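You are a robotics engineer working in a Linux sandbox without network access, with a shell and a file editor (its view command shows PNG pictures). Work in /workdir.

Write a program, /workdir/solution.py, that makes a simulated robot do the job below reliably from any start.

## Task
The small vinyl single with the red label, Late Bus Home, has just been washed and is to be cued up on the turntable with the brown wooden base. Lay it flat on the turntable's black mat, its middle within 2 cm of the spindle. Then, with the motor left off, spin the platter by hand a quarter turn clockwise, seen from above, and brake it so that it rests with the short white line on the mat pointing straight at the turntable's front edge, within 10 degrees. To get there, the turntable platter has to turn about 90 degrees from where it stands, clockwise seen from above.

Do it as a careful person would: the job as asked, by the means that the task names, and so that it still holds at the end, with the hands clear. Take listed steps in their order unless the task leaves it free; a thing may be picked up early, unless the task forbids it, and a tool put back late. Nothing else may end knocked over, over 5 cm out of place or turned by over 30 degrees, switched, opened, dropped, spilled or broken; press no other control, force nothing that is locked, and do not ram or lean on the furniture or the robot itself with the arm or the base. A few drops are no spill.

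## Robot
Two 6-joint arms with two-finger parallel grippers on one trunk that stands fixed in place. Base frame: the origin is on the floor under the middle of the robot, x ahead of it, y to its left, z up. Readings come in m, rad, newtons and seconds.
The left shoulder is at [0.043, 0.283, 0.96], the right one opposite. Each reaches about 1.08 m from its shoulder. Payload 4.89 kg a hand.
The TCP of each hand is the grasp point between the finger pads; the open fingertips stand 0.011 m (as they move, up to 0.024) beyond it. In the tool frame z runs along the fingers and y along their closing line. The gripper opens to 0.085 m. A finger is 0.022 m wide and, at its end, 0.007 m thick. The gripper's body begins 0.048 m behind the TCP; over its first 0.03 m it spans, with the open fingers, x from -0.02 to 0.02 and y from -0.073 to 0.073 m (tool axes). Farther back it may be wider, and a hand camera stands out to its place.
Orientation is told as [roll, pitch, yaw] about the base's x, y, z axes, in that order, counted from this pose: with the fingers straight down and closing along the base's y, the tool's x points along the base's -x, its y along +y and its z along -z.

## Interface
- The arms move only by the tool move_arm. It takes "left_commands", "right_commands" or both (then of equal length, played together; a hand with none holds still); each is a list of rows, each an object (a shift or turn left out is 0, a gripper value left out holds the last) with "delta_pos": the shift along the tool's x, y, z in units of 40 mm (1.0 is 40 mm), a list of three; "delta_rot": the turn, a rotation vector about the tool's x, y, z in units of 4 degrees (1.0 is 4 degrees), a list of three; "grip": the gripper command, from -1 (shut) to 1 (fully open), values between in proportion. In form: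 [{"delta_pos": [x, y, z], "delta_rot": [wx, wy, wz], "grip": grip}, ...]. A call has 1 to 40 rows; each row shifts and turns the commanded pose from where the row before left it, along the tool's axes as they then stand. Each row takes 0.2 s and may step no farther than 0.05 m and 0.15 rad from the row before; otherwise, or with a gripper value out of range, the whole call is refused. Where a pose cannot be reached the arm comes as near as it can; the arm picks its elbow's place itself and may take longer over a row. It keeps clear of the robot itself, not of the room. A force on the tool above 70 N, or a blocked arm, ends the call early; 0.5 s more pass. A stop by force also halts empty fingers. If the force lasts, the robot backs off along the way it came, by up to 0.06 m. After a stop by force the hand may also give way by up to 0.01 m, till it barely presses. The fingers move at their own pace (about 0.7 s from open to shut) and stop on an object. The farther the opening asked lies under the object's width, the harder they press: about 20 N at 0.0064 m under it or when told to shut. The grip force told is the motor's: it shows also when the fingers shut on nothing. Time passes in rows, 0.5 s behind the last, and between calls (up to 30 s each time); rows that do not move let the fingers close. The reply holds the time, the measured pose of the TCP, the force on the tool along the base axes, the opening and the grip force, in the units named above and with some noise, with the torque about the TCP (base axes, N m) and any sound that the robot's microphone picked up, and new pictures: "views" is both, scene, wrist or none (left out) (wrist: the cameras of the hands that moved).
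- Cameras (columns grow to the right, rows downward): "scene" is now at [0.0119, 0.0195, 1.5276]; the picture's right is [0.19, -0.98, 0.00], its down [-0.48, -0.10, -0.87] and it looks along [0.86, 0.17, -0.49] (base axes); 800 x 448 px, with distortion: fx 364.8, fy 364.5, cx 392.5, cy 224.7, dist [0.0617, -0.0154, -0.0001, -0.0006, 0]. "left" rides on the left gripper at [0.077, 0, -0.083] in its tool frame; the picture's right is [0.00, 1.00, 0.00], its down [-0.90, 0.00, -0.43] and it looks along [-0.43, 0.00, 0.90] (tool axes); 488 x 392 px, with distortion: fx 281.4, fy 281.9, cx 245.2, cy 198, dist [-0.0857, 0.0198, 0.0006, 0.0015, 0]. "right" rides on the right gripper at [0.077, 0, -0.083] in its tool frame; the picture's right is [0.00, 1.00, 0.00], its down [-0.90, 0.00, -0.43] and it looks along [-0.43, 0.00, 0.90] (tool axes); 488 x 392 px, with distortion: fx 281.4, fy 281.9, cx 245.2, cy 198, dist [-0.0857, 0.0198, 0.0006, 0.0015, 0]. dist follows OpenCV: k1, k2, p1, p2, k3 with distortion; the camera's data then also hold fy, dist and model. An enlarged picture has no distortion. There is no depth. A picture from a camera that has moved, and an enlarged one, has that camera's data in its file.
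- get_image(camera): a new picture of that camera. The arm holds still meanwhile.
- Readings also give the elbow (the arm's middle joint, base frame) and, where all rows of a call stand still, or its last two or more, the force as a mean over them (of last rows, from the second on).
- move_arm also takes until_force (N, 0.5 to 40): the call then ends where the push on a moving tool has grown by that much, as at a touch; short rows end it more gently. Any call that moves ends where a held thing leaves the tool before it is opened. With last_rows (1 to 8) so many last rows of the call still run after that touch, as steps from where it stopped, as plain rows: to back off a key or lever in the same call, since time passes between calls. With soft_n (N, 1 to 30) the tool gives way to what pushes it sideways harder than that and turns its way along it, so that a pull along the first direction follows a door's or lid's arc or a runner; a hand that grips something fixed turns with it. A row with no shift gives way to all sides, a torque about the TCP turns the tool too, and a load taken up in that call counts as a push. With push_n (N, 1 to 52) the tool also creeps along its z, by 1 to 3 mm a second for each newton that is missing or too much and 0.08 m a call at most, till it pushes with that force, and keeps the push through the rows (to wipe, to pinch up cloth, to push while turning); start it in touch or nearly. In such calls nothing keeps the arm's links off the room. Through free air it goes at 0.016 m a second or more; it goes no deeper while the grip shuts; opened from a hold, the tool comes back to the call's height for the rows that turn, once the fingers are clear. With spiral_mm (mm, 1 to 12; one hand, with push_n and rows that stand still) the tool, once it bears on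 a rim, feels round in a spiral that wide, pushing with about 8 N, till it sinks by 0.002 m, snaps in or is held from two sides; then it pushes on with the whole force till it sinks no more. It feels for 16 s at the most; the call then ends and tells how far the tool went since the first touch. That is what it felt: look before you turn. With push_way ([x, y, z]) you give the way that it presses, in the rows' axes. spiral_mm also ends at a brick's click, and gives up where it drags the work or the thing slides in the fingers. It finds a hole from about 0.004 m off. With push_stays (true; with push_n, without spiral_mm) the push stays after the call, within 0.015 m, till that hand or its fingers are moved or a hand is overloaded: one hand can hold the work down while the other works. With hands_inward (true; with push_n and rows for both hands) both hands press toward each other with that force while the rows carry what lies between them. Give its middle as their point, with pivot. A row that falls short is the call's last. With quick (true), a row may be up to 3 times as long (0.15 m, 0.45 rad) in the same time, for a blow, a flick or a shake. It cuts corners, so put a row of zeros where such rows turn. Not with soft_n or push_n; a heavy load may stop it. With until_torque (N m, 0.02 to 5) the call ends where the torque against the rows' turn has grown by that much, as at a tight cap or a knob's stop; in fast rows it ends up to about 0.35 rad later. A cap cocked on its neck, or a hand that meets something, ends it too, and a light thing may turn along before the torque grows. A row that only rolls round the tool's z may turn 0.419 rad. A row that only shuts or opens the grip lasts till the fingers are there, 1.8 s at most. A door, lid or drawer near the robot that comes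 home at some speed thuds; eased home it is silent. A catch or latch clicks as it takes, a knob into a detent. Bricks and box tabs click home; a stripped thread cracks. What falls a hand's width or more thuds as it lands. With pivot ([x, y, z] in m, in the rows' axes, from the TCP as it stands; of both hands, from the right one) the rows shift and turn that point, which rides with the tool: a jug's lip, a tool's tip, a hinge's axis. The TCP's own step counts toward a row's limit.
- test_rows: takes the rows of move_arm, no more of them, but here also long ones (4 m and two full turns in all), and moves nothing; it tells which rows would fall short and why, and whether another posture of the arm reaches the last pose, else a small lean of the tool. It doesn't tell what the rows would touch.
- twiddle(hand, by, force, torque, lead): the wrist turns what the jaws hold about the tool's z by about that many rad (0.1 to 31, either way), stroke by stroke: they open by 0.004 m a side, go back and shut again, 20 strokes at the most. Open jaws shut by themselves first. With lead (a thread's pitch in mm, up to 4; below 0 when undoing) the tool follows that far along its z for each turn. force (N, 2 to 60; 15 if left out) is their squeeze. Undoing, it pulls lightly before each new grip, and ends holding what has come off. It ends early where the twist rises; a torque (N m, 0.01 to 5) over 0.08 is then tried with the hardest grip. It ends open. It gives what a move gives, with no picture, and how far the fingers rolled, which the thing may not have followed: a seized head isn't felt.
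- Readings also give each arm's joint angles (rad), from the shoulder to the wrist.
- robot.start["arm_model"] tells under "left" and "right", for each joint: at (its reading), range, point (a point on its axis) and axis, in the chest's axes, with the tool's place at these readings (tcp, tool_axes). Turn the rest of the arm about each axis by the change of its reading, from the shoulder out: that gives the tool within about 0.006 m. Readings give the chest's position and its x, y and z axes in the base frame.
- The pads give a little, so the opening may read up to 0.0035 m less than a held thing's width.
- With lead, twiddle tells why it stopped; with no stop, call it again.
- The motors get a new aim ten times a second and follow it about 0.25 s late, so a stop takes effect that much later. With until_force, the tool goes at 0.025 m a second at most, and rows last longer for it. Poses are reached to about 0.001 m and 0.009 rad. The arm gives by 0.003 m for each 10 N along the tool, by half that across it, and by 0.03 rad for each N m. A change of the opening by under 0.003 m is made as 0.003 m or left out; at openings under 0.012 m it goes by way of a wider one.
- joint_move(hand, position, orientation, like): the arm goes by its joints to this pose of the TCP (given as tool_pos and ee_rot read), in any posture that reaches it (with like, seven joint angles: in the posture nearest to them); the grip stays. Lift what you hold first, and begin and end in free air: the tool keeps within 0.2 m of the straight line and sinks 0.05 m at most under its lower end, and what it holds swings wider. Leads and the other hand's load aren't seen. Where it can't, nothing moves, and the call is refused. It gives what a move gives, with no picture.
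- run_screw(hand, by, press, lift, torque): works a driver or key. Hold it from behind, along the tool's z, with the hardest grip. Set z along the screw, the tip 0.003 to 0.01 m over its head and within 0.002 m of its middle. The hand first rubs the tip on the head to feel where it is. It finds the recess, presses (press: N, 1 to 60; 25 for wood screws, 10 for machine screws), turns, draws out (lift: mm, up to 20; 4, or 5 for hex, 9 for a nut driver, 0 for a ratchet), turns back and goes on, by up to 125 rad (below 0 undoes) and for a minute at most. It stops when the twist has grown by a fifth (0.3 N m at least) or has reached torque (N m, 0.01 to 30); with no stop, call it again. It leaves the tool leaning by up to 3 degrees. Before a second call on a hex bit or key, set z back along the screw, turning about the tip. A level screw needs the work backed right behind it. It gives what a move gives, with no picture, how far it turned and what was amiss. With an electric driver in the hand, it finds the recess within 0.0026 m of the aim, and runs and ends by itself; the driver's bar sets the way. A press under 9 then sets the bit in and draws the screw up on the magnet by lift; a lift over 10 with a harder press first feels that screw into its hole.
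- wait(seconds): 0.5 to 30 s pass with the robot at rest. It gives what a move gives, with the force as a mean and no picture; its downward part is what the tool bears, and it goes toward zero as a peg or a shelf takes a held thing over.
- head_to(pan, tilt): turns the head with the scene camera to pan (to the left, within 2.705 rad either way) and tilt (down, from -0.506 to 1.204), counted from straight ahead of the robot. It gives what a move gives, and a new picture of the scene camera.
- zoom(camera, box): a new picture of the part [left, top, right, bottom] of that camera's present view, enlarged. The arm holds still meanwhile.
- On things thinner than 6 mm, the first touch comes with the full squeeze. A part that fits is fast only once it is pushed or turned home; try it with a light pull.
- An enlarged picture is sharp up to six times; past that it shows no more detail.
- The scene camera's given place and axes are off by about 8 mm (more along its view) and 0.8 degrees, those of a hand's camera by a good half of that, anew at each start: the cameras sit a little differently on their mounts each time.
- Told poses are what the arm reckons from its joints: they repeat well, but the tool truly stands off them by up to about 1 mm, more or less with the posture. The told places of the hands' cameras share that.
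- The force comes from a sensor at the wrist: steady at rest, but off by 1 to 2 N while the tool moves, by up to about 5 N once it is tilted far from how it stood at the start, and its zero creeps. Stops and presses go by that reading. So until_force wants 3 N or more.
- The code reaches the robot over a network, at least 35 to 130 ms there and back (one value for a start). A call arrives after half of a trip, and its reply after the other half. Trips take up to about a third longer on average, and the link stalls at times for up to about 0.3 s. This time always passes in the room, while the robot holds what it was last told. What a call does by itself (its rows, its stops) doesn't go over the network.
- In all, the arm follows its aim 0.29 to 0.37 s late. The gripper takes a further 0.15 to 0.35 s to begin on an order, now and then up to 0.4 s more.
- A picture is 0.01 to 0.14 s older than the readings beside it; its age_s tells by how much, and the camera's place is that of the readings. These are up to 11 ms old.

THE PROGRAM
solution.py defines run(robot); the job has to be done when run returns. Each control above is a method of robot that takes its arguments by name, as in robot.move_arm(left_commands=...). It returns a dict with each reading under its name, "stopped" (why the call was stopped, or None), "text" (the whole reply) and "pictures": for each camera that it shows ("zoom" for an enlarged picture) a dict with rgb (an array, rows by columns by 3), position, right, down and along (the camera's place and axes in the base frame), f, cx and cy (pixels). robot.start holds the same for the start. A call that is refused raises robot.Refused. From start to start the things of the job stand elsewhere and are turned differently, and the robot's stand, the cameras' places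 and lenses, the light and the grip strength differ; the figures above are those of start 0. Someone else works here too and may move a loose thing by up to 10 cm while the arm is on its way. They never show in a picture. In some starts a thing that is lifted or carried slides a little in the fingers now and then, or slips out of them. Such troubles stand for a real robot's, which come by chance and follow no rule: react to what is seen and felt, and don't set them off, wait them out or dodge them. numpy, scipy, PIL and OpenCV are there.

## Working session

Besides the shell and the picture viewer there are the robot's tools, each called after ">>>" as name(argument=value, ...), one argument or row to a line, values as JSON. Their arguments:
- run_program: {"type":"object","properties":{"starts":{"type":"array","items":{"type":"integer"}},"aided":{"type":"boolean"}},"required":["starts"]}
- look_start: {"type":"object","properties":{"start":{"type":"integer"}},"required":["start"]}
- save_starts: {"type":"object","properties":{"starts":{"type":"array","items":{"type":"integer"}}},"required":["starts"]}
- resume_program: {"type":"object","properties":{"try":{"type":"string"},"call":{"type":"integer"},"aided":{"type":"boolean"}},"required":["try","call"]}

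Start 0 reads:
time_s: 0.0
left_tool_pos: [0.5118, 0.2288, 1.2102]
left_ee_rot: [0.0, 0.0, 0.0]
left_ft_force: [0.0, 0.0, 0.0]
left_ft_torque: [0.0, 0.0, 0.0]
left_width: 0.0851
left_finger_force: 0.1
left_joint angles: [0.124, -0.033, 0.0, 1.431, 1.398, 1.571, 0.122]
left_elbow: [0.0451, 0.415, 1.385]
right_tool_pos: [0.5925, -0.2732, 1.1628]
right_ee_rot: [0.0, 0.002, 0.0]
right_ft_force: [0.0, 0.0, 0.0]
right_ft_torque: [0.0, 0.0, 0.0]
right_width: 0.0851
right_finger_force: 0.1
right_joint angles: [0.024, 0.106, 0.0, 1.407, 1.511, 1.571, 0.024]
right_elbow: [0.1051, -0.412, 1.3829]
chest position: [0.0001, 0.0, 0.96]
chest axes: [[1.0, -0.0004, 0.0], [0.0004, 1.0, 0.0], [0.0, 0.0, 1.0]]
head pan, tilt: [0.195, 0.511]
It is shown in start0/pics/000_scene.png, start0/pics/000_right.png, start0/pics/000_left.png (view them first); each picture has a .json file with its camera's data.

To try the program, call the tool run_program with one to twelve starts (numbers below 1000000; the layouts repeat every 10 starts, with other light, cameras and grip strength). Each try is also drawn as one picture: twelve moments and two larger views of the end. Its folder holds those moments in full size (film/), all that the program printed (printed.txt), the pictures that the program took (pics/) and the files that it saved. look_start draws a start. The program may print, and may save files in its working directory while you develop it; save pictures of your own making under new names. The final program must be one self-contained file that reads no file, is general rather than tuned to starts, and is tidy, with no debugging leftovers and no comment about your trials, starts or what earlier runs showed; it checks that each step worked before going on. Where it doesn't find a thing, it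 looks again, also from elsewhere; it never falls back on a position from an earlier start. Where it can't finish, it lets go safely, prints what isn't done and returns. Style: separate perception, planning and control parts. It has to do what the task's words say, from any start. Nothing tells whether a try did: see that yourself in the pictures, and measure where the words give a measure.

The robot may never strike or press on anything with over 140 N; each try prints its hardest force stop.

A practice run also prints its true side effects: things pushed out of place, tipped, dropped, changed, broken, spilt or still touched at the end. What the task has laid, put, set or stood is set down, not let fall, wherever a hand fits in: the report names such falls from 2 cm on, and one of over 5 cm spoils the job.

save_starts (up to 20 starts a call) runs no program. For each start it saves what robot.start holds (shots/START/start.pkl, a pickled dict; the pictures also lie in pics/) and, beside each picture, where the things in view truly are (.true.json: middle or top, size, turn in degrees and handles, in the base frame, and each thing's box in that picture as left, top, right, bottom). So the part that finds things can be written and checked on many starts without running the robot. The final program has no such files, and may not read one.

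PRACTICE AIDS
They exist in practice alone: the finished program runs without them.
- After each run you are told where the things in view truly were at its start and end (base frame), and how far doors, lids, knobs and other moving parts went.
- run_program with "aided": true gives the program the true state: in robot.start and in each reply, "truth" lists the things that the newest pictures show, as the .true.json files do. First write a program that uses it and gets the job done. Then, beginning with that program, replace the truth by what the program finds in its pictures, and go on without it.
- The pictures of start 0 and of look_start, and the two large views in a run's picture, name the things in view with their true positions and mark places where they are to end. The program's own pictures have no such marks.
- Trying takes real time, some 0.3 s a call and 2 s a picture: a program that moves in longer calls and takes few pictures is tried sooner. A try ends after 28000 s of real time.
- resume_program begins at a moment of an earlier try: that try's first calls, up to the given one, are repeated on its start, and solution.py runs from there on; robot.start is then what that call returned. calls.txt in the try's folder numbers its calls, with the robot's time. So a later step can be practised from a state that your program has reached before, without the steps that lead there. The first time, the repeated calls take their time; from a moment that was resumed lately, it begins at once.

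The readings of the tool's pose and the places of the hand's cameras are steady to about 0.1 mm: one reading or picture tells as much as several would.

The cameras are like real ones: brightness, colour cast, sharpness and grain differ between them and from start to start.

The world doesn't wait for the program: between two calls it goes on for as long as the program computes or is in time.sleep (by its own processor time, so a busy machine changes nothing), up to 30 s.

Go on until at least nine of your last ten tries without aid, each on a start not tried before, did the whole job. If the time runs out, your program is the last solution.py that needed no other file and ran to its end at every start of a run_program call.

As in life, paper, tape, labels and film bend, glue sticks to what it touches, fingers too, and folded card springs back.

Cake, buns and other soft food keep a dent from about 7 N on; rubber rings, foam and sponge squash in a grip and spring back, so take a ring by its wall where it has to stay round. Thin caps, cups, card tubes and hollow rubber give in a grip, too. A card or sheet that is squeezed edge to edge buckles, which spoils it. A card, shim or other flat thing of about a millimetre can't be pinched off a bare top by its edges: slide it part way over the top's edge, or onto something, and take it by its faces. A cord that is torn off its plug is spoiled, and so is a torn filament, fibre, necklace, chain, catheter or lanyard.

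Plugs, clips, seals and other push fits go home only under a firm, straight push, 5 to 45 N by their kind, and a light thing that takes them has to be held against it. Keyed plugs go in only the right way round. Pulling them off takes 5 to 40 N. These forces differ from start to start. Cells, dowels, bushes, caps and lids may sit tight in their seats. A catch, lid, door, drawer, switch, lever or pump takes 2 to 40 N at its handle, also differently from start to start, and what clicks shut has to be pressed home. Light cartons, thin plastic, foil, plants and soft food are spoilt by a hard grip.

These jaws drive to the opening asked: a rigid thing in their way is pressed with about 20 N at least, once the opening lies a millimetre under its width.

```bash
cd /workdir; ls -laR . | head -50; for f in start0/pics/*.json; do echo $f; cat $f; echo; done; nproc; python3 -c "import cv2, scipy, numpy; print(cv2.__version__, scipy.__version__, numpy.__version__)"
```

```text
.:
total 16
drwxr-xr-x  4 agent agent 4096 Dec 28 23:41 .
drwxr-xr-x 22 root  root  4096 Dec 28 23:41 ..
drwxr-xr-x  2 agent agent 4096 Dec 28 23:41 pics
drwxr-xr-x  3 agent agent 4096 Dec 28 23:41 start0

./pics:
total 8
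drwxr-xr-x 2 agent agent 4096 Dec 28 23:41 .
drwxr-xr-x 4 agent agent 4096 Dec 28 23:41 ..

./start0:
total 12
drwxr-xr-x 3 agent agent 4096 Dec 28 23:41 .
drwxr-xr-x 4 agent agent 4096 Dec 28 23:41 ..
drwxr-xr-x 2 agent agent 4096 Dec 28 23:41 pics

./start0/pics:
total 1028
drwxr-xr-x 2 agent agent   4096 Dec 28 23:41 .
drwxr-xr-x 3 agent agent   4096 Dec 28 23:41 ..
-rw-r--r-- 1 agent agent    274 Jan  1  1970 000_left.json
-rw-r--r-- 1 agent agent 269253 Jan  1  1970 000_left.png
-rw-r--r-- 1 agent agent    272 Jan  1  1970 000_right.json
-rw-r--r-- 1 agent agent 237521 Jan  1  1970 000_right.png
-rw-r--r-- 1 agent agent    276 Jan  1  1970 000_scene.json
-rw-r--r-- 1 agent agent 520546 Jan  1  1970 000_scene.png
start0/pics/000_left.json
{"position": [0.4343, 0.229, 1.2929], "right": [0.0005, 1.0, -0.0003], "down": [0.9026, -0.0003, 0.4305], "along": [0.4305, -0.0005, -0.9026], "f": 281.4, "cx": 245.2, "cy": 198.0, "fy": 281.9, "dist": [-0.0857, 0.0198, 0.0006, 0.0015, 0], "model": "radial", "age_s": 0.028}
start0/pics/000_right.json
{"position": [0.5172, -0.2734, 1.2466], "right": [0.0001, 1.0, -0.0006], "down": [0.9038, 0.0002, 0.428], "along": [0.428, -0.0006, -0.9038], "f": 281.4, "cx": 245.2, "cy": 198.0, "fy": 281.9, "dist": [-0.0857, 0.0198, 0.0006, 0.0015, 0], "model": "radial", "age_s": 0.02}
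start0/pics/000_scene.json
{"position": [0.0119, 0.0195, 1.5276], "right": [0.1945, -0.9809, 0.0], "down": [-0.48, -0.0952, -0.8721], "along": [0.8554, 0.1696, -0.4893], "f": 364.8, "cx": 392.5, "cy": 224.7, "fy": 364.5, "dist": [0.0617, -0.0154, -0.0001, -0.0006, 0], "model": "radial", "age_s": 0.034}
2
4.12.0 1.16.1 2.3.5
```

View /workdir/start0/pics/000_scene.png

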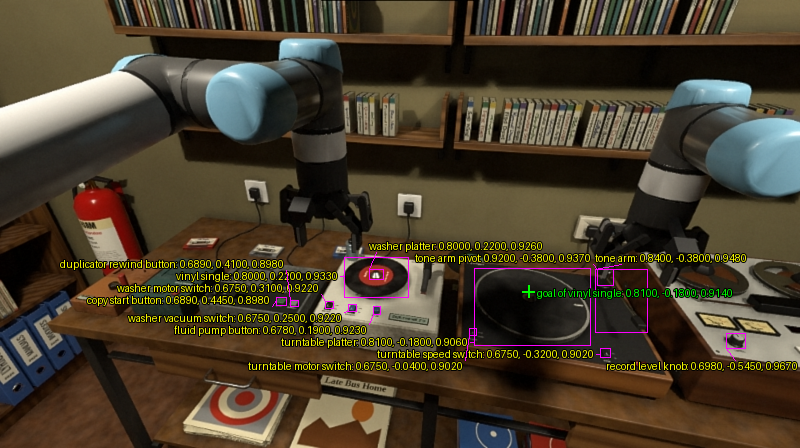

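View /workdir/start0/pics/000_right.png

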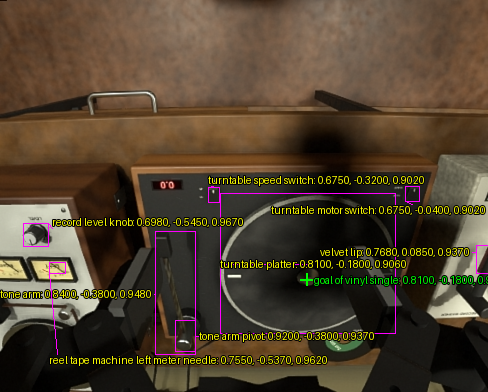

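View /workdir/start0/pics/000_left.png

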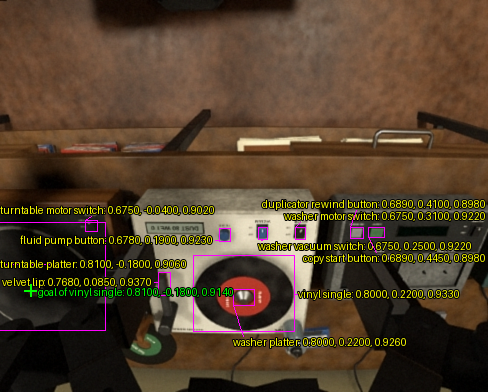

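>>> save_starts(
  starts=[0,1,2,3,4,5,6,7,8,9,10,11,12,13,14,15,16,17,18,19],
)

```text
shots/0: start.pkl, pics/000_scene.true.json, pics/000_right.true.json, pics/000_left.true.json
shots/1: start.pkl, pics/000_scene.true.json, pics/000_right.true.json, pics/000_left.true.json
shots/2: start.pkl, pics/000_scene.true.json, pics/000_right.true.json, pics/000_left.true.json
shots/3: start.pkl, pics/000_scene.true.json, pics/000_right.true.json, pics/000_left.true.json
shots/4: start.pkl, pics/000_scene.true.json, pics/000_right.true.json, pics/000_left.true.json
shots/5: start.pkl, pics/000_scene.true.json, pics/000_right.true.json, pics/000_left.true.json
shots/6: start.pkl, pics/000_scene.true.json, pics/000_right.true.json, pics/000_left.true.json
shots/7: start.pkl, pics/000_scene.true.json, pics/000_right.true.json, pics/000_left.true.json
shots/8: start.pkl, pics/000_scene.true.json, pics/000_right.true.json, pics/000_left.true.json
shots/9: start.pkl, pics/000_scene.true.json, pics/000_right.true.json, pics/000_left.true.json
shots/10: start.pkl, pics/000_scene.true.json, pics/000_right.true.json, pics/000_left.true.json
shots/11: start.pkl, pics/000_scene.true.json, pics/000_right.true.json, pics/000_left.true.json
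shots/12: start.pkl, pics/000_scene.true.json, pics/000_right.true.json, pics/000_left.true.json
shots/13: start.pkl, pics/000_scene.true.json, pics/000_right.true.json, pics/000_left.true.json
shots/14: start.pkl, pics/000_scene.true.json, pics/000_right.true.json, pics/000_left.true.json
shots/15: start.pkl, pics/000_scene.true.json, pics/000_right.true.json, pics/000_left.true.json
shots/16: start.pkl, pics/000_scene.true.json, pics/000_right.true.json, pics/000_left.true.json
shots/17: start.pkl, pics/000_scene.true.json, pics/000_right.true.json, pics/000_left.true.json
shots/18: start.pkl, pics/000_scene.true.json, pics/000_right.true.json, pics/000_left.true.json
shots/19: start.pkl, pics/000_scene.true.json, pics/000_right.true.json, pics/000_left.true.json
```

>>> look_start(
  start=1,
)

```text
time_s: 0.0
left_tool_pos: [0.4547, 0.1347, 1.2029]
left_ee_rot: [0.0, 0.0, 0.0]
left_ft_force: [0.0, 0.0, 0.0]
left_ft_torque: [0.0, 0.0, 0.0]
left_width: 0.0851
left_finger_force: 0.0
left_joint angles: [0.347, -0.045, 0.0, 1.463, 1.417, 1.571, 0.346]
left_elbow: [0.04, 0.4202, 1.3852]
right_tool_pos: [0.5117, -0.2293, 1.2038]
right_ee_rot: [0.0, 0.0, -0.002]
right_ft_force: [0.0, 0.0, 0.0]
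right_ft_torque: [0.0, 0.0, 0.0]
right_width: 0.0851
right_finger_force: 0.0
right_joint angles: [0.122, -0.037, 0.0, 1.45, 1.414, 1.571, 0.126]
right_elbow: [0.044, -0.4148, 1.3851]
chest position: [0.0001, 0.0, 0.9601]
chest axes: [[1.0, -0.0004, 0.0], [0.0004, 1.0, 0.0], [0.0, 0.0, 1.0]]
head pan, tilt: [-0.087, 0.483]
pictures: runs/002_start1/pics/000_scene.png, runs/002_start1/pics/000_right.png, runs/002_start1/pics/000_left.png
```

```bash
cd /workdir; ls shots/0 shots/0/pics; cat shots/0/pics/000_scene.true.json; python3 -c "
import pickle
s=pickle.load(open('shots/0/start.pkl','rb'))
for k,v in s.items():
    if k=='pictures':
        for c,p in v.items(): print(c,{a:(b.shape if a=='rgb' else b) for a,b in p.items()})
    else: print(k,repr(v))
"
```

```text
shots/0:
pics
start.pkl

shots/0/pics:
000_left.json
000_left.png
000_left.true.json
000_right.json
000_right.png
000_right.true.json
000_scene.json
000_scene.png
000_scene.true.json
{"time_s": 0.0, "things": [{"name": "vinyl single", "centre": [0.8, 0.22, 0.933], "size": [0.175, 0.175, 0.002], "yaw": 180.0, "tilt": 0, "foot_top_z": [0.932, 0.934], "box": [344, 257, 408, 297]}, {"name": "turntable mat", "top": [0.81, -0.18, 0.914], "size": [0.184, 0.184], "yaw": -90.0}, {"name": "turntable platter", "centre": [0.81, -0.18, 0.906], "moves": "turns", "axis": [0.0, 0.0, -1.0], "pivot": [0.81, -0.18, 0.906], "now": 0.0, "shut_open": [0.0, 360.0], "box": [474, 268, 590, 345]}, {"name": "turntable speed switch", "centre": [0.675, -0.32, 0.902], "handles": [[0.667, -0.32, 0.905]], "moves": "turns", "axis": [0.0, -1.0, 0.0], "pivot": [0.675, -0.32, 0.901], "now": -7.0, "shut_open": [-7.0, 7.0], "box": [600, 348, 610, 357]}, {"name": "washer vacuum switch", "centre": [0.675, 0.25, 0.922], "handles": [[0.668, 0.25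, 0.925]], "moves": "turns", "axis": [0.0, -1.0, 0.0], "pivot": [0.675, 0.25, 0.921], "now": -7.0, "shut_open": [-7.0, 7.0], "box": [348, 304, 356, 311]}, {"name": "fluid pump button", "centre": [0.678, 0.19, 0.923], "handles": [[0.678, 0.19, 0.93]], "moves": "slides", "axis": [0.0, 0.0, -1.0], "now": -0.0, "shut_open": [0.0, 0.008], "box": [373, 306, 380, 314]}, {"name": "washer motor switch", "centre": [0.675, 0.31, 0.922], "handles": [[0.668, 0.31, 0.925]], "moves": "turns", "axis": [0.0, -1.0, 0.0], "pivot": [0.675, 0.31, 0.921], "now": -7.0, "shut_open": [-7.0, 7.0], "box": [325, 301, 333, 308]}, {"name": "tone arm", "centre": [0.84, -0.38, 0.948], "handles": [[0.752, -0.38, 0.963]], "moves": "turns", "axis": [0.0, 1.0, 0.0], "pivot": [0.92, -0.38, 0.938], "now": 9.0, "shut_open": [0.0, 9.0], "box": [595, 269, 647, 332]}, {"name": "record level knob", "centre": [0.698, -0.545, 0.967], "handles": [[0.698, -0.545, 0.971]], "moves": "turns", "axis": [0.0, 0.0, -1.0], "pivot": [0.698, -0.545, 0.958], "now": 135.0, "shut_open": [0.0, 270.0], "box": [726, 333, 745, 348]}, {"name": "turntable motor switch", "centre": [0.675, -0.04, 0.902], "handles": [[0.668, -0.04, 0.905]], "moves": "turns", "axis": [0.0, -1.0, 0.0], "pivot": [0.675, -0.04, 0.901], "now": -7.0, "shut_open": [-7.0, 7.0], "box": [469, 328, 476, 335]}, {"name": "reel tape machine left meter needle", "centre": [0.755, -0.537, 0.962], "moves": "turns", "axis": [0.0, 0.0, -1.0], "pivot": [0.745, -0.545, 0.958], "now": -0.0, "shut_open": [0.0, 80.0]}, {"name": "velvet lip", "centre": [0.768, 0.085, 0.937], "moves": "slides", "axis": [0.0, 0.0, 1.0], "now": -0.0, "shut_open": [0.0, 0.003]}, {"name": "duplicator rewind button", "centre": [0.689, 0.41, 0.898], "handles": [[0.689, 0.41, 0.901]], "moves": "slides", "axis":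 [0.0, 0.0, -1.0], "now": -0.0, "shut_open": [0.0, 0.003], "box": [290, 300, 298, 306]}, {"name": "washer platter", "centre": [0.8, 0.22, 0.926], "moves": "turns", "axis": [0.0, 0.0, -1.0], "pivot": [0.8, 0.22, 0.926], "now": 0.0, "shut_open": [0.0, 360.0], "box": [369, 269, 383, 279]}, {"name": "tone arm pivot", "centre": [0.92, -0.38, 0.937], "handles": [[0.92, -0.38, 0.952]], "moves": "turns", "axis": [0.0, 0.0, -1.0], "pivot": [0.92, -0.38, 0.926], "now": 0.0, "shut_open": [0.0, 48.0], "box": [597, 269, 613, 285]}, {"name": "copy start button", "centre": [0.689, 0.445, 0.898], "handles": [[0.689, 0.445, 0.901]], "moves": "slides", "axis": [0.0, 0.0, -1.0], "now": -0.0, "shut_open": [0.0, 0.003], "box": [276, 297, 286, 305]}]}stopped None
text 'time_s: 0.0\nleft_tool_pos: [0.5118, 0.2288, 1.2102]\nleft_ee_rot: [0.0, 0.0, 0.0]\nleft_ft_force: [0.0, 0.0, 0.0]\nleft_ft_torque: [0.0, 0.0, 0.0]\nleft_width: 0.0851\nleft_finger_force: 0.1\nleft_joint angles: [0.124, -0.033, 0.0, 1.431, 1.398, 1.571, 0.122]\nleft_elbow: [0.0451, 0.415, 1.385]\nright_tool_pos: [0.5925, -0.2732, 1.1628]\nright_ee_rot: [0.0, 0.002, 0.0]\nright_ft_force: [0.0, 0.0, 0.0]\nright_ft_torque: [0.0, 0.0, 0.0]\nright_width: 0.0851\nright_finger_force: 0.1\nright_joint angles: [0.024, 0.106, 0.0, 1.407, 1.511, 1.571, 0.024]\nright_elbow: [0.1051, -0.412, 1.3829]\nchest position: [0.0001, 0.0, 0.96]\nchest axes: [[1.0, -0.0004, 0.0], [0.0004, 1.0, 0.0], [0.0, 0.0, 1.0]]\nhead pan, tilt: [0.195, 0.511]'
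time_s 0.0
left_tool_pos [0.5118, 0.2288, 1.2102]
left_ee_rot [0.0, 0.0, 0.0]
left_ft_force [0.0, 0.0, 0.0]
left_ft_torque [0.0, 0.0, 0.0]
left_width 0.0851
left_finger_force 0.1
left_joint angles [0.124, -0.033, 0.0, 1.431, 1.398, 1.571, 0.122]
left_elbow [0.0451, 0.415, 1.385]
right_tool_pos [0.5925, -0.2732, 1.1628]
right_ee_rot [0.0, 0.002, 0.0]
right_ft_force [0.0, 0.0, 0.0]
right_ft_torque [0.0, 0.0, 0.0]
right_width 0.0851
right_finger_force 0.1
right_joint angles [0.024, 0.106, 0.0, 1.407, 1.511, 1.571, 0.024]
right_elbow [0.1051, -0.412, 1.3829]
chest position [0.0001, 0.0, 0.96]
chest axes [[1.0, -0.0004, 0.0], [0.0004, 1.0, 0.0], [0.0, 0.0, 1.0]]
head pan, tilt [0.195, 0.511]
scene {'position': array([0.0119, 0.0195, 1.5276]), 'right': array([ 0.1945, -0.9809,  0.    ]), 'down': array([-0.48  , -0.0952, -0.8721]), 'along': array([ 0.8554,  0.1696, -0.4893]), 'f': 364.8, 'cx': 392.5, 'cy': 224.7, 'fy': 364.5, 'dist': array([ 0.0617, -0.0154, -0.0001, -0.0006,  0.    ]), 'model': 'radial', 'age_s': 0.034, 'rgb': (448, 800, 3)}
right {'position': array([ 0.5172, -0.2734,  1.2466]), 'right': array([ 1.e-04,  1.e+00, -6.e-04]), 'down': array([9.038e-01, 2.000e-04, 4.280e-01]), 'along': array([ 4.280e-01, -6.000e-04, -9.038e-01]), 'f': 281.4, 'cx': 245.2, 'cy': 198.0, 'fy': 281.9, 'dist': array([-0.0857,  0.0198,  0.0006,  0.0015,  0.    ]), 'model': 'radial', 'age_s': 0.02, 'rgb': (392, 488, 3)}
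left {'position': array([0.4343, 0.229 , 1.2929]), 'right': array([ 5.e-04,  1.e+00, -3.e-04]), 'down': array([ 9.026e-01, -3.000e-04,  4.305e-01]), 'along': array([ 4.305e-01, -5.000e-04, -9.026e-01]), 'f': 281.4, 'cx': 245.2, 'cy': 198.0, 'fy': 281.9, 'dist': array([-0.0857,  0.0198,  0.0006,  0.0015,  0.    ]), 'model': 'radial', 'age_s': 0.028, 'rgb': (392, 488, 3)}
arm_model {'left': {'at': [0.12339, -0.03403, 0.0, 1.43169, 1.39801, 1.57097, 0.12305], 'range': [[-2.96706, 2.96706], [-1.65806, 1.95477], [0.0, 0.0], [0.03491, 2.86234], [-1.15192, 4.76475], [-2.96706, 2.96706], [-3.05433, 3.05433]], 'point': [[0.06, 0.42, 0.0], [0.043, 0.283, 0.0], [0.043, 0.283, 0.0], [0.0448, 0.4148, 0.4248], [0.428, 0.3673, 0.4922], [0.4124, 0.2413, 0.4922], [0.5117, 0.229, 0.3923]], 'axis': [[0.0, 0.0, -1.0], [0.1231, 0.9924, 0.0], [0.0, 0.0, 0.0], [0.1231, 0.9924, 0.0], [-0.1231, -0.9924, 0.0], [0.9924, -0.1231, 0.0003], [-0.0003, -0.0002, 1.0]], 'slides': [False, False, False, False, False, False, False], 'tcp': [0.5117, 0.229, 0.2502], 'tool_axes': [[-1.0, 0.0004, -0.0003], [0.0004, 1.0, 0.0002], [0.0003, 0.0002, -1.0]]}, 'right': {'at': [0.02443, 0.10647, 0.0, 1.40708, 1.51128, 1.57097, 0.02478], 'range': [[-2.96706, 2.96706], [-1.65806, 1.95477], [0.0, 0.0], [0.03491, 2.86234], [-1.15192, 4.76475], [-2.96706, 2.96706], [-3.05433, 3.05433]], 'point': [[0.06, -0.42, 0.0], [0.0566, -0.282, 0.0], [0.0566, -0.282, 0.0], [0.105, -0.4119, 0.4226], [0.4962, -0.4023, 0.445], [0.4931, -0.2754, 0.445], [0.5929, -0.273, 0.3447]], 'axis': [[0.0, 0.0, 1.0], [-0.0244, 0.9997, 0.0], [0.0, 0.0, 0.0], [-0.0244, 0.9997, 0.0], [0.0244, -0.9997, 0.0], [-0.9997, -0.0244, 0.0024], [-0.0024, -0.0002, -1.0]], 'slides': [False, False, False, False, False, False, False], 'tcp': [0.5925, -0.273, 0.2027],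 'tool_axes': [[-1.0, 0.0003, 0.0024], [0.0003, 1.0, -0.0002], [-0.0024, -0.0002, -1.0]]}}
```

View /workdir/runs/002_start1/pics/000_scene.png

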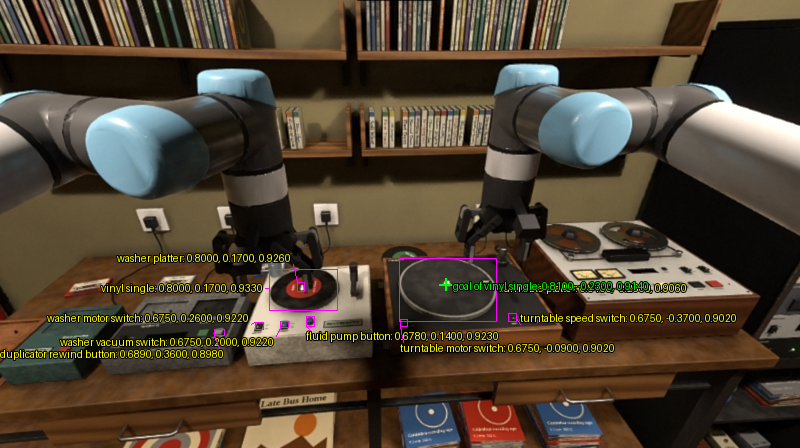

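```bash
cd /workdir; python3 -c "
import pickle,json,glob
import numpy as np
from PIL import Image
ims=[]
for i in range(20):
    s=pickle.load(open(f'shots/{i}/start.pkl','rb'))
    T={}
    for f in glob.glob(f'shots/{i}/pics/*.true.json'):
        for t in json.load(open(f))['things']: T[t['name']]=t
    print(i,s['left_tool_pos'],s['right_tool_pos'],s['head pan, tilt'],s['chest position'],s['chest axes'][0])
    for n in ['vinyl single','turntable mat','turntable platter','washer platter','tone arm','velvet lip','turntable motor switch','turntable speed switch']:
        t=T.get(n)
        if t: print('    ',n,t.get('centre',t.get('top')),t.get('yaw',''),t.get('now',''),t.get('size',''))
    if i<10: print('    ',[k for k in T])
    ims.append(s['pictures']['scene']['rgb'])
for k in range(2):
    Image.fromarray(np.vstack([np.hstack(ims[k*10+j:k*10+j+2]) for j in range(0,10,2)])).save(f'pics/scenes{k}.png')
"
```

```text
0 [0.5118, 0.2288, 1.2102] [0.5925, -0.2732, 1.1628] [0.195, 0.511] [0.0001, 0.0, 0.96] [1.0, -0.0004, 0.0]
     vinyl single [0.8, 0.22, 0.933] 180.0  [0.175, 0.175, 0.002]
     turntable mat [0.81, -0.18, 0.914] -90.0  [0.184, 0.184]
     turntable platter [0.81, -0.18, 0.906]  0.0 
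     washer platter [0.8, 0.22, 0.926]  0.0 
     tone arm [0.84, -0.38, 0.948]  9.0 
     velvet lip [0.768, 0.085, 0.937]  -0.0 
     turntable motor switch [0.675, -0.04, 0.902]  -7.0 
     turntable speed switch [0.675, -0.32, 0.902]  -7.0 
     ['vinyl single', 'turntable mat', 'turntable platter', 'turntable speed switch', 'washer vacuum switch', 'fluid pump button', 'washer motor switch', 'tone arm', 'record level knob', 'turntable motor switch', 'reel tape machine left meter needle', 'velvet lip', 'duplicator rewind button', 'washer platter', 'tone arm pivot', 'copy start button']
1 [0.4547, 0.1347, 1.2029] [0.5117, -0.2293, 1.2038] [-0.087, 0.483] [0.0001, 0.0, 0.9601] [1.0, -0.0004, 0.0]
     vinyl single [0.8, 0.17, 0.933] 180.0  [0.175, 0.175, 0.002]
     turntable mat [0.81, -0.23, 0.914] -90.0  [0.184, 0.184]
     turntable platter [0.81, -0.23, 0.906]  0.0 
     washer platter [0.8, 0.17, 0.926]  0.0 
     velvet lip [0.768, 0.035, 0.937]  -0.0 
     turntable motor switch [0.675, -0.09, 0.902]  -7.0 
     turntable speed switch [0.675, -0.37, 0.902]  -7.0 
     ['vinyl single', 'turntable mat', 'turntable platter', 'fluid pump button', 'washer vacuum switch', 'turntable motor switch', 'turntable speed switch', 'washer motor switch', 'velvet lip', 'washer platter', 'duplicator rewind button']
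2 [0.5118, 0.2302, 1.1815] [0.4485, -0.1551, 1.2048] [0.044, 0.6] [0.0002, 0.0, 0.96] [1.0, 0.0, 0.0]
     vinyl single [0.8, 0.22, 0.933] -180.0  [0.175, 0.175, 0.002]
     turntable mat [0.81, -0.18, 0.914] -90.0  [0.184, 0.184]
     turntable platter [0.81, -0.18, 0.906]  0.0 
     washer platter [0.8, 0.22, 0.926]  0.0 
     velvet lip [0.768, 0.085, 0.937]  -0.0 
     turntable motor switch [0.675, -0.04, 0.902]  -7.0 
     turntable speed switch [0.675, -0.32, 0.902]  -7.0 
     ['vinyl single', 'turntable mat', 'turntable platter', 'washer vacuum switch', 'fluid pump button', 'washer motor switch', 'duplicator rewind button', 'velvet lip', 'washer platter', 'turntable motor switch', 'copy start button', 'turntable speed switch', 'record washer', 'suction wand']
3 [0.5234, 0.2015, 1.1618] [0.538, -0.1584, 1.1638] [-0.176, 0.822] [-0.0, 0.0, 0.96] [1.0, -0.0004, 0.0]
     vinyl single [0.8, 0.22, 0.933] 180.0  [0.175, 0.175, 0.002]
     turntable mat [0.81, -0.18, 0.914] -90.0  [0.184, 0.184]
     turntable platter [0.81, -0.18, 0.906]  0.0 
     washer platter [0.8, 0.22, 0.926]  0.0 
     tone arm [0.84, -0.38, 0.948]  9.0 
     velvet lip [0.768, 0.085, 0.937]  -0.0 
     turntable motor switch [0.675, -0.04, 0.902]  -7.0 
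     turntable speed switch [0.675, -0.32, 0.902]  -7.0 
     ['vinyl single', 'turntable mat', 'turntable platter', 'fluid pump button', 'washer vacuum switch', 'washer motor switch', 'turntable motor switch', 'turntable speed switch', 'velvet lip', 'washer platter', 'duplicator rewind button', 'suction wand', 'record washer', 'copy start button', 'tone arm']
4 [0.5642, 0.3128, 1.1756] [0.4999, -0.2535, 1.1717] [0.098, 0.845] [0.0, 0.0, 0.9599] [1.0, -0.0004, 0.0]
     vinyl single [0.8, 0.22, 0.933] 180.0  [0.175, 0.175, 0.002]
     turntable mat [0.81, -0.18, 0.914] -90.0  [0.184, 0.184]
     turntable platter [0.81, -0.18, 0.906]  0.0 
     washer platter [0.8, 0.22, 0.926]  0.0 
     velvet lip [0.768, 0.085, 0.937]  -0.0 
     turntable motor switch [0.675, -0.04, 0.902]  -7.0 
     turntable speed switch [0.675, -0.32, 0.902]  -7.0 
     ['vinyl single', 'turntable mat', 'turntable platter', 'washer motor switch', 'washer vacuum switch', 'fluid pump button', 'duplicator rewind button', 'turntable speed switch', 'copy start button', 'washer platter', 'turntable motor switch', 'velvet lip', 'record washer', 'record level knob', 'suction wand', 'cassette duplicator']
5 [0.4411, 0.1747, 1.2326] [0.5063, -0.2405, 1.1525] [0.197, 0.557] [-0.0001, -0.0001, 0.9598] [1.0, -0.0004, 0.0]
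     vinyl single [0.8, 0.22, 0.933] 180.0  [0.175, 0.175, 0.002]
     turntable mat [0.81, -0.18, 0.914] -90.0  [0.184, 0.184]
     turntable platter [0.81, -0.18, 0.906]  0.0 
     tone arm [0.84, -0.38, 0.948]  9.0 
     turntable motor switch [0.675, -0.04, 0.902]  -7.0 
     turntable speed switch [0.675, -0.32, 0.902]  -7.0 
     ['vinyl single', 'turntable mat', 'turntable platter', 'turntable speed switch', 'turntable motor switch', 'fluid pump button', 'washer vacuum switch', 'record level knob', 'washer motor switch', 'tone arm']
6 [0.4439, 0.1678, 1.2313] [0.5235, -0.1995, 1.1529] [-0.127, 0.614] [-0.0002, -0.0001, 0.9599] [1.0, -0.0004, 0.0]
     vinyl single [0.8, 0.22, 0.933] 180.0  [0.175, 0.175, 0.002]
     turntable mat [0.81, -0.18, 0.914] -90.0  [0.184, 0.184]
     turntable platter [0.81, -0.18, 0.906]  0.0 
     tone arm [0.84, -0.38, 0.948]  9.0 
     velvet lip [0.768, 0.085, 0.937]  -0.0 
     turntable motor switch [0.675, -0.04, 0.902]  -7.0 
     turntable speed switch [0.675, -0.32, 0.902]  -7.0 
     ['vinyl single', 'turntable mat', 'turntable platter', 'turntable speed switch', 'turntable motor switch', 'fluid pump button', 'washer vacuum switch', 'washer motor switch', 'tone arm', 'record level knob', 'velvet lip']
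7 [0.5886, 0.1917, 1.145] [0.5195, -0.2109, 1.1444] [0.169, 0.581] [-0.0002, 0.0, 0.96] [1.0, -0.0004, 0.0]
     vinyl single [0.8, 0.17, 0.933] 180.0  [0.175, 0.175, 0.002]
     turntable mat [0.81, -0.23, 0.914] -90.0  [0.184, 0.184]
     turntable platter [0.81, -0.23, 0.906]  0.0 
     washer platter [0.8, 0.17, 0.926]  0.0 
     tone arm [0.84, -0.43, 0.948]  9.0 
     turntable motor switch [0.675, -0.09, 0.902]  -7.0 
     turntable speed switch [0.675, -0.37, 0.902]  -7.0 
     ['vinyl single', 'turntable mat', 'turntable platter', 'washer vacuum switch', 'fluid pump button', 'washer motor switch', 'washer platter', 'turntable motor switch', 'duplicator rewind button', 'turntable speed switch', 'copy start button', 'record washer', 'suction wand', 'cassette duplicator', 'tone arm']
8 [0.4532, 0.1399, 1.2273] [0.5468, -0.2319, 1.1945] [-0.052, 0.696] [-0.0001, 0.0, 0.9602] [1.0, -0.0004, 0.0]
     vinyl single [0.85, 0.17, 0.933] 180.0  [0.175, 0.175, 0.002]
     turntable mat [0.86, -0.23, 0.914] -90.0  [0.184, 0.184]
     turntable platter [0.86, -0.23, 0.906]  0.0 
     turntable motor switch [0.725, -0.09, 0.902]  -7.0 
     turntable speed switch [0.725, -0.37, 0.902]  -7.0 
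     ['vinyl single', 'turntable mat', 'turntable platter', 'turntable speed switch', 'turntable motor switch', 'fluid pump button', 'washer vacuum switch', 'washer motor switch']
9 [0.4477, 0.1566, 1.2106] [0.5212, -0.2066, 1.1383] [-0.096, 0.457] [0.0001, -0.0, 0.9599] [1.0, -0.0004, 0.0]
     vinyl single [0.85, 0.17, 0.933] 180.0  [0.175, 0.175, 0.002]
     turntable mat [0.86, -0.23, 0.914] -90.0  [0.184, 0.184]
     turntable platter [0.86, -0.23, 0.906]  0.0 
     velvet lip [0.818, 0.035, 0.937]  -0.0 
     turntable motor switch [0.725, -0.09, 0.902]  -7.0 
     ['vinyl single', 'turntable mat', 'turntable platter', 'turntable motor switch', 'fluid pump button', 'washer vacuum switch', 'washer motor switch', 'velvet lip']
10 [0.5918, 0.317, 1.1833] [0.4342, -0.1914, 1.2358] [-0.019, 0.45] [-0.0, 0.0001, 0.96] [1.0, 0.0, 0.0]
     vinyl single [0.8, 0.22, 0.933] -180.0  [0.175, 0.175, 0.002]
     turntable mat [0.81, -0.18, 0.914] -90.0  [0.184, 0.184]
     turntable platter [0.81, -0.18, 0.906]  0.0 
     washer platter [0.8, 0.22, 0.926]  0.0 
     velvet lip [0.768, 0.085, 0.937]  -0.0 
     turntable motor switch [0.675, -0.04, 0.902]  -7.0 
     turntable speed switch [0.675, -0.32, 0.902]  -7.0 
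11 [0.5239, 0.2002, 1.1378] [0.506, -0.2418, 1.202] [-0.326, 0.709] [0.0001, -0.0001, 0.96] [1.0, -0.0004, 0.0]
     vinyl single [0.8, 0.17, 0.933] 180.0  [0.175, 0.175, 0.002]
     turntable mat [0.81, -0.23, 0.914] -90.0  [0.184, 0.184]
     turntable platter [0.81, -0.23, 0.906]  0.0 
     washer platter [0.8, 0.17, 0.926]  0.0 
     velvet lip [0.768, 0.035, 0.937]  -0.0 
     turntable motor switch [0.675, -0.09, 0.902]  -7.0 
     turntable speed switch [0.675, -0.37, 0.902]  -7.0 
12 [0.5292, 0.1851, 1.1972] [0.5107, -0.2306, 1.2119] [0.143, 0.543] [-0.0002, 0.0, 0.9599] [1.0, -0.0004, 0.0]
     vinyl single [0.8, 0.22, 0.933] 180.0  [0.175, 0.175, 0.002]
     turntable mat [0.81, -0.18, 0.914] -90.0  [0.184, 0.184]
     turntable platter [0.81, -0.18, 0.906]  0.0 
     washer platter [0.8, 0.22, 0.926]  0.0 
     tone arm [0.84, -0.38, 0.948]  9.0 
     velvet lip [0.768, 0.085, 0.937]  -0.0 
     turntable motor switch [0.675, -0.04, 0.902]  -7.0 
     turntable speed switch [0.675, -0.32, 0.902]  -7.0 
13 [0.5137, 0.2249, 1.157] [0.5381, -0.1574, 1.1473] [-0.271, 0.691] [0.0001, 0.0002, 0.96] [1.0, 0.0, 0.0]
     vinyl single [0.8, 0.22, 0.933] -180.0  [0.175, 0.175, 0.002]
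     turntable mat [0.81, -0.18, 0.914] -90.0  [0.184, 0.184]
     turntable platter [0.81, -0.18, 0.906]  0.0 
     washer platter [0.8, 0.22, 0.926]  0.0 
     tone arm [0.84, -0.38, 0.948]  9.0 
     velvet lip [0.768, 0.085, 0.937]  -0.0 
     turntable motor switch [0.675, -0.04, 0.902]  -7.0 
     turntable speed switch [0.675, -0.32, 0.902]  -7.0 
14 [0.5037, 0.2467, 1.1933] [0.4536, -0.1411, 1.2073] [-0.251, 0.749] [-0.0001, 0.0001, 0.96] [1.0, 0.0, 0.0]
     vinyl single [0.8, 0.22, 0.933] -180.0  [0.175, 0.175, 0.002]
     turntable mat [0.81, -0.18, 0.914] -90.0  [0.184, 0.184]
     turntable platter [0.81, -0.18, 0.906]  0.0 
     washer platter [0.8, 0.22, 0.926]  0.0 
     velvet lip [0.768, 0.085, 0.937]  -0.0 
     turntable motor switch [0.675, -0.04, 0.902]  -7.0 
     turntable speed switch [0.675, -0.32, 0.902]  -7.0 
15 [0.4922, 0.2682, 1.2228] [0.5342, -0.1698, 1.1263] [-0.094, 0.719] [0.0001, 0.0002, 0.96] [1.0, 0.0, 0.0]
     vinyl single [0.8, 0.22, 0.933] -180.0  [0.175, 0.175, 0.002]
     turntable mat [0.81, -0.18, 0.914] -90.0  [0.184, 0.184]
     turntable platter [0.81, -0.18, 0.906]  0.0 
     washer platter [0.8, 0.22, 0.926]  0.0 
     tone arm [0.84, -0.38, 0.948]  9.0 
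     velvet lip [0.768, 0.085, 0.937]  -0.0 
     turntable motor switch [0.675, -0.04, 0.902]  -7.0 
     turntable speed switch [0.675, -0.32, 0.902]  -7.0 
16 [0.4968, 0.2588, 1.1638] [0.5151, -0.2216, 1.1758] [-0.096, 0.417] [-0.0001, -0.0001, 0.96] [1.0, -0.0004, 0.0]
     vinyl single [0.8, 0.22, 0.933] 180.0  [0.175, 0.175, 0.002]
     turntable mat [0.81, -0.18, 0.914] -90.0  [0.184, 0.184]
     turntable platter [0.81, -0.18, 0.906]  0.0 
     washer platter [0.8, 0.22, 0.926]  0.0 
     tone arm [0.84, -0.38, 0.948]  9.0 
     velvet lip [0.768, 0.085, 0.937]  -0.0 
     turntable motor switch [0.675, -0.04, 0.902]  -7.0 
     turntable speed switch [0.675, -0.32, 0.902]  -7.0 
17 [0.445, 0.1646, 1.2068] [0.5176, -0.2153, 1.136] [-0.021, 0.716] [0.0002, 0.0001, 0.9599] [1.0, -0.0004, 0.0]
     vinyl single [0.8, 0.17, 0.933] 180.0  [0.175, 0.175, 0.002]
     turntable mat [0.81, -0.23, 0.914] -90.0  [0.184, 0.184]
     turntable platter [0.81, -0.23, 0.906]  0.0 
     tone arm [0.84, -0.43, 0.948]  9.0 
     velvet lip [0.768, 0.035, 0.937]  -0.0 
     turntable motor switch [0.675, -0.09, 0.902]  -7.0 
     turntable speed switch [0.675, -0.37, 0.902]  -7.0 
18 [0.5232, 0.2037, 1.1878] [0.5203, -0.2075, 1.194] [-0.061, 0.473] [0.0, -0.0001, 0.96] [1.0, -0.0004, 0.0]
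     vinyl single [0.85, 0.17, 0.933] 180.0  [0.175, 0.175, 0.002]
     turntable mat [0.86, -0.23, 0.914] -90.0  [0.184, 0.184]
     turntable platter [0.86, -0.23, 0.906]  0.0 
     washer platter [0.85, 0.17, 0.926]  -0.0 
     velvet lip [0.818, 0.035, 0.937]  -0.0 
     turntable motor switch [0.725, -0.09, 0.902]  -7.0 
     turntable speed switch [0.725, -0.37, 0.902]  -7.0 
19 [0.4479, 0.1562, 1.2023] [0.5196, -0.2103, 1.1754] [-0.227, 0.812] [-0.0001, -0.0001, 0.9601] [1.0, -0.0004, 0.0]
     vinyl single [0.85, 0.17, 0.933] 180.0  [0.175, 0.175, 0.002]
     turntable mat [0.86, -0.23, 0.914] -90.0  [0.184, 0.184]
     turntable platter [0.86, -0.23, 0.906]  0.0 
     turntable motor switch [0.725, -0.09, 0.902]  -7.0 
     turntable speed switch [0.725, -0.37, 0.902]  -7.0 
```

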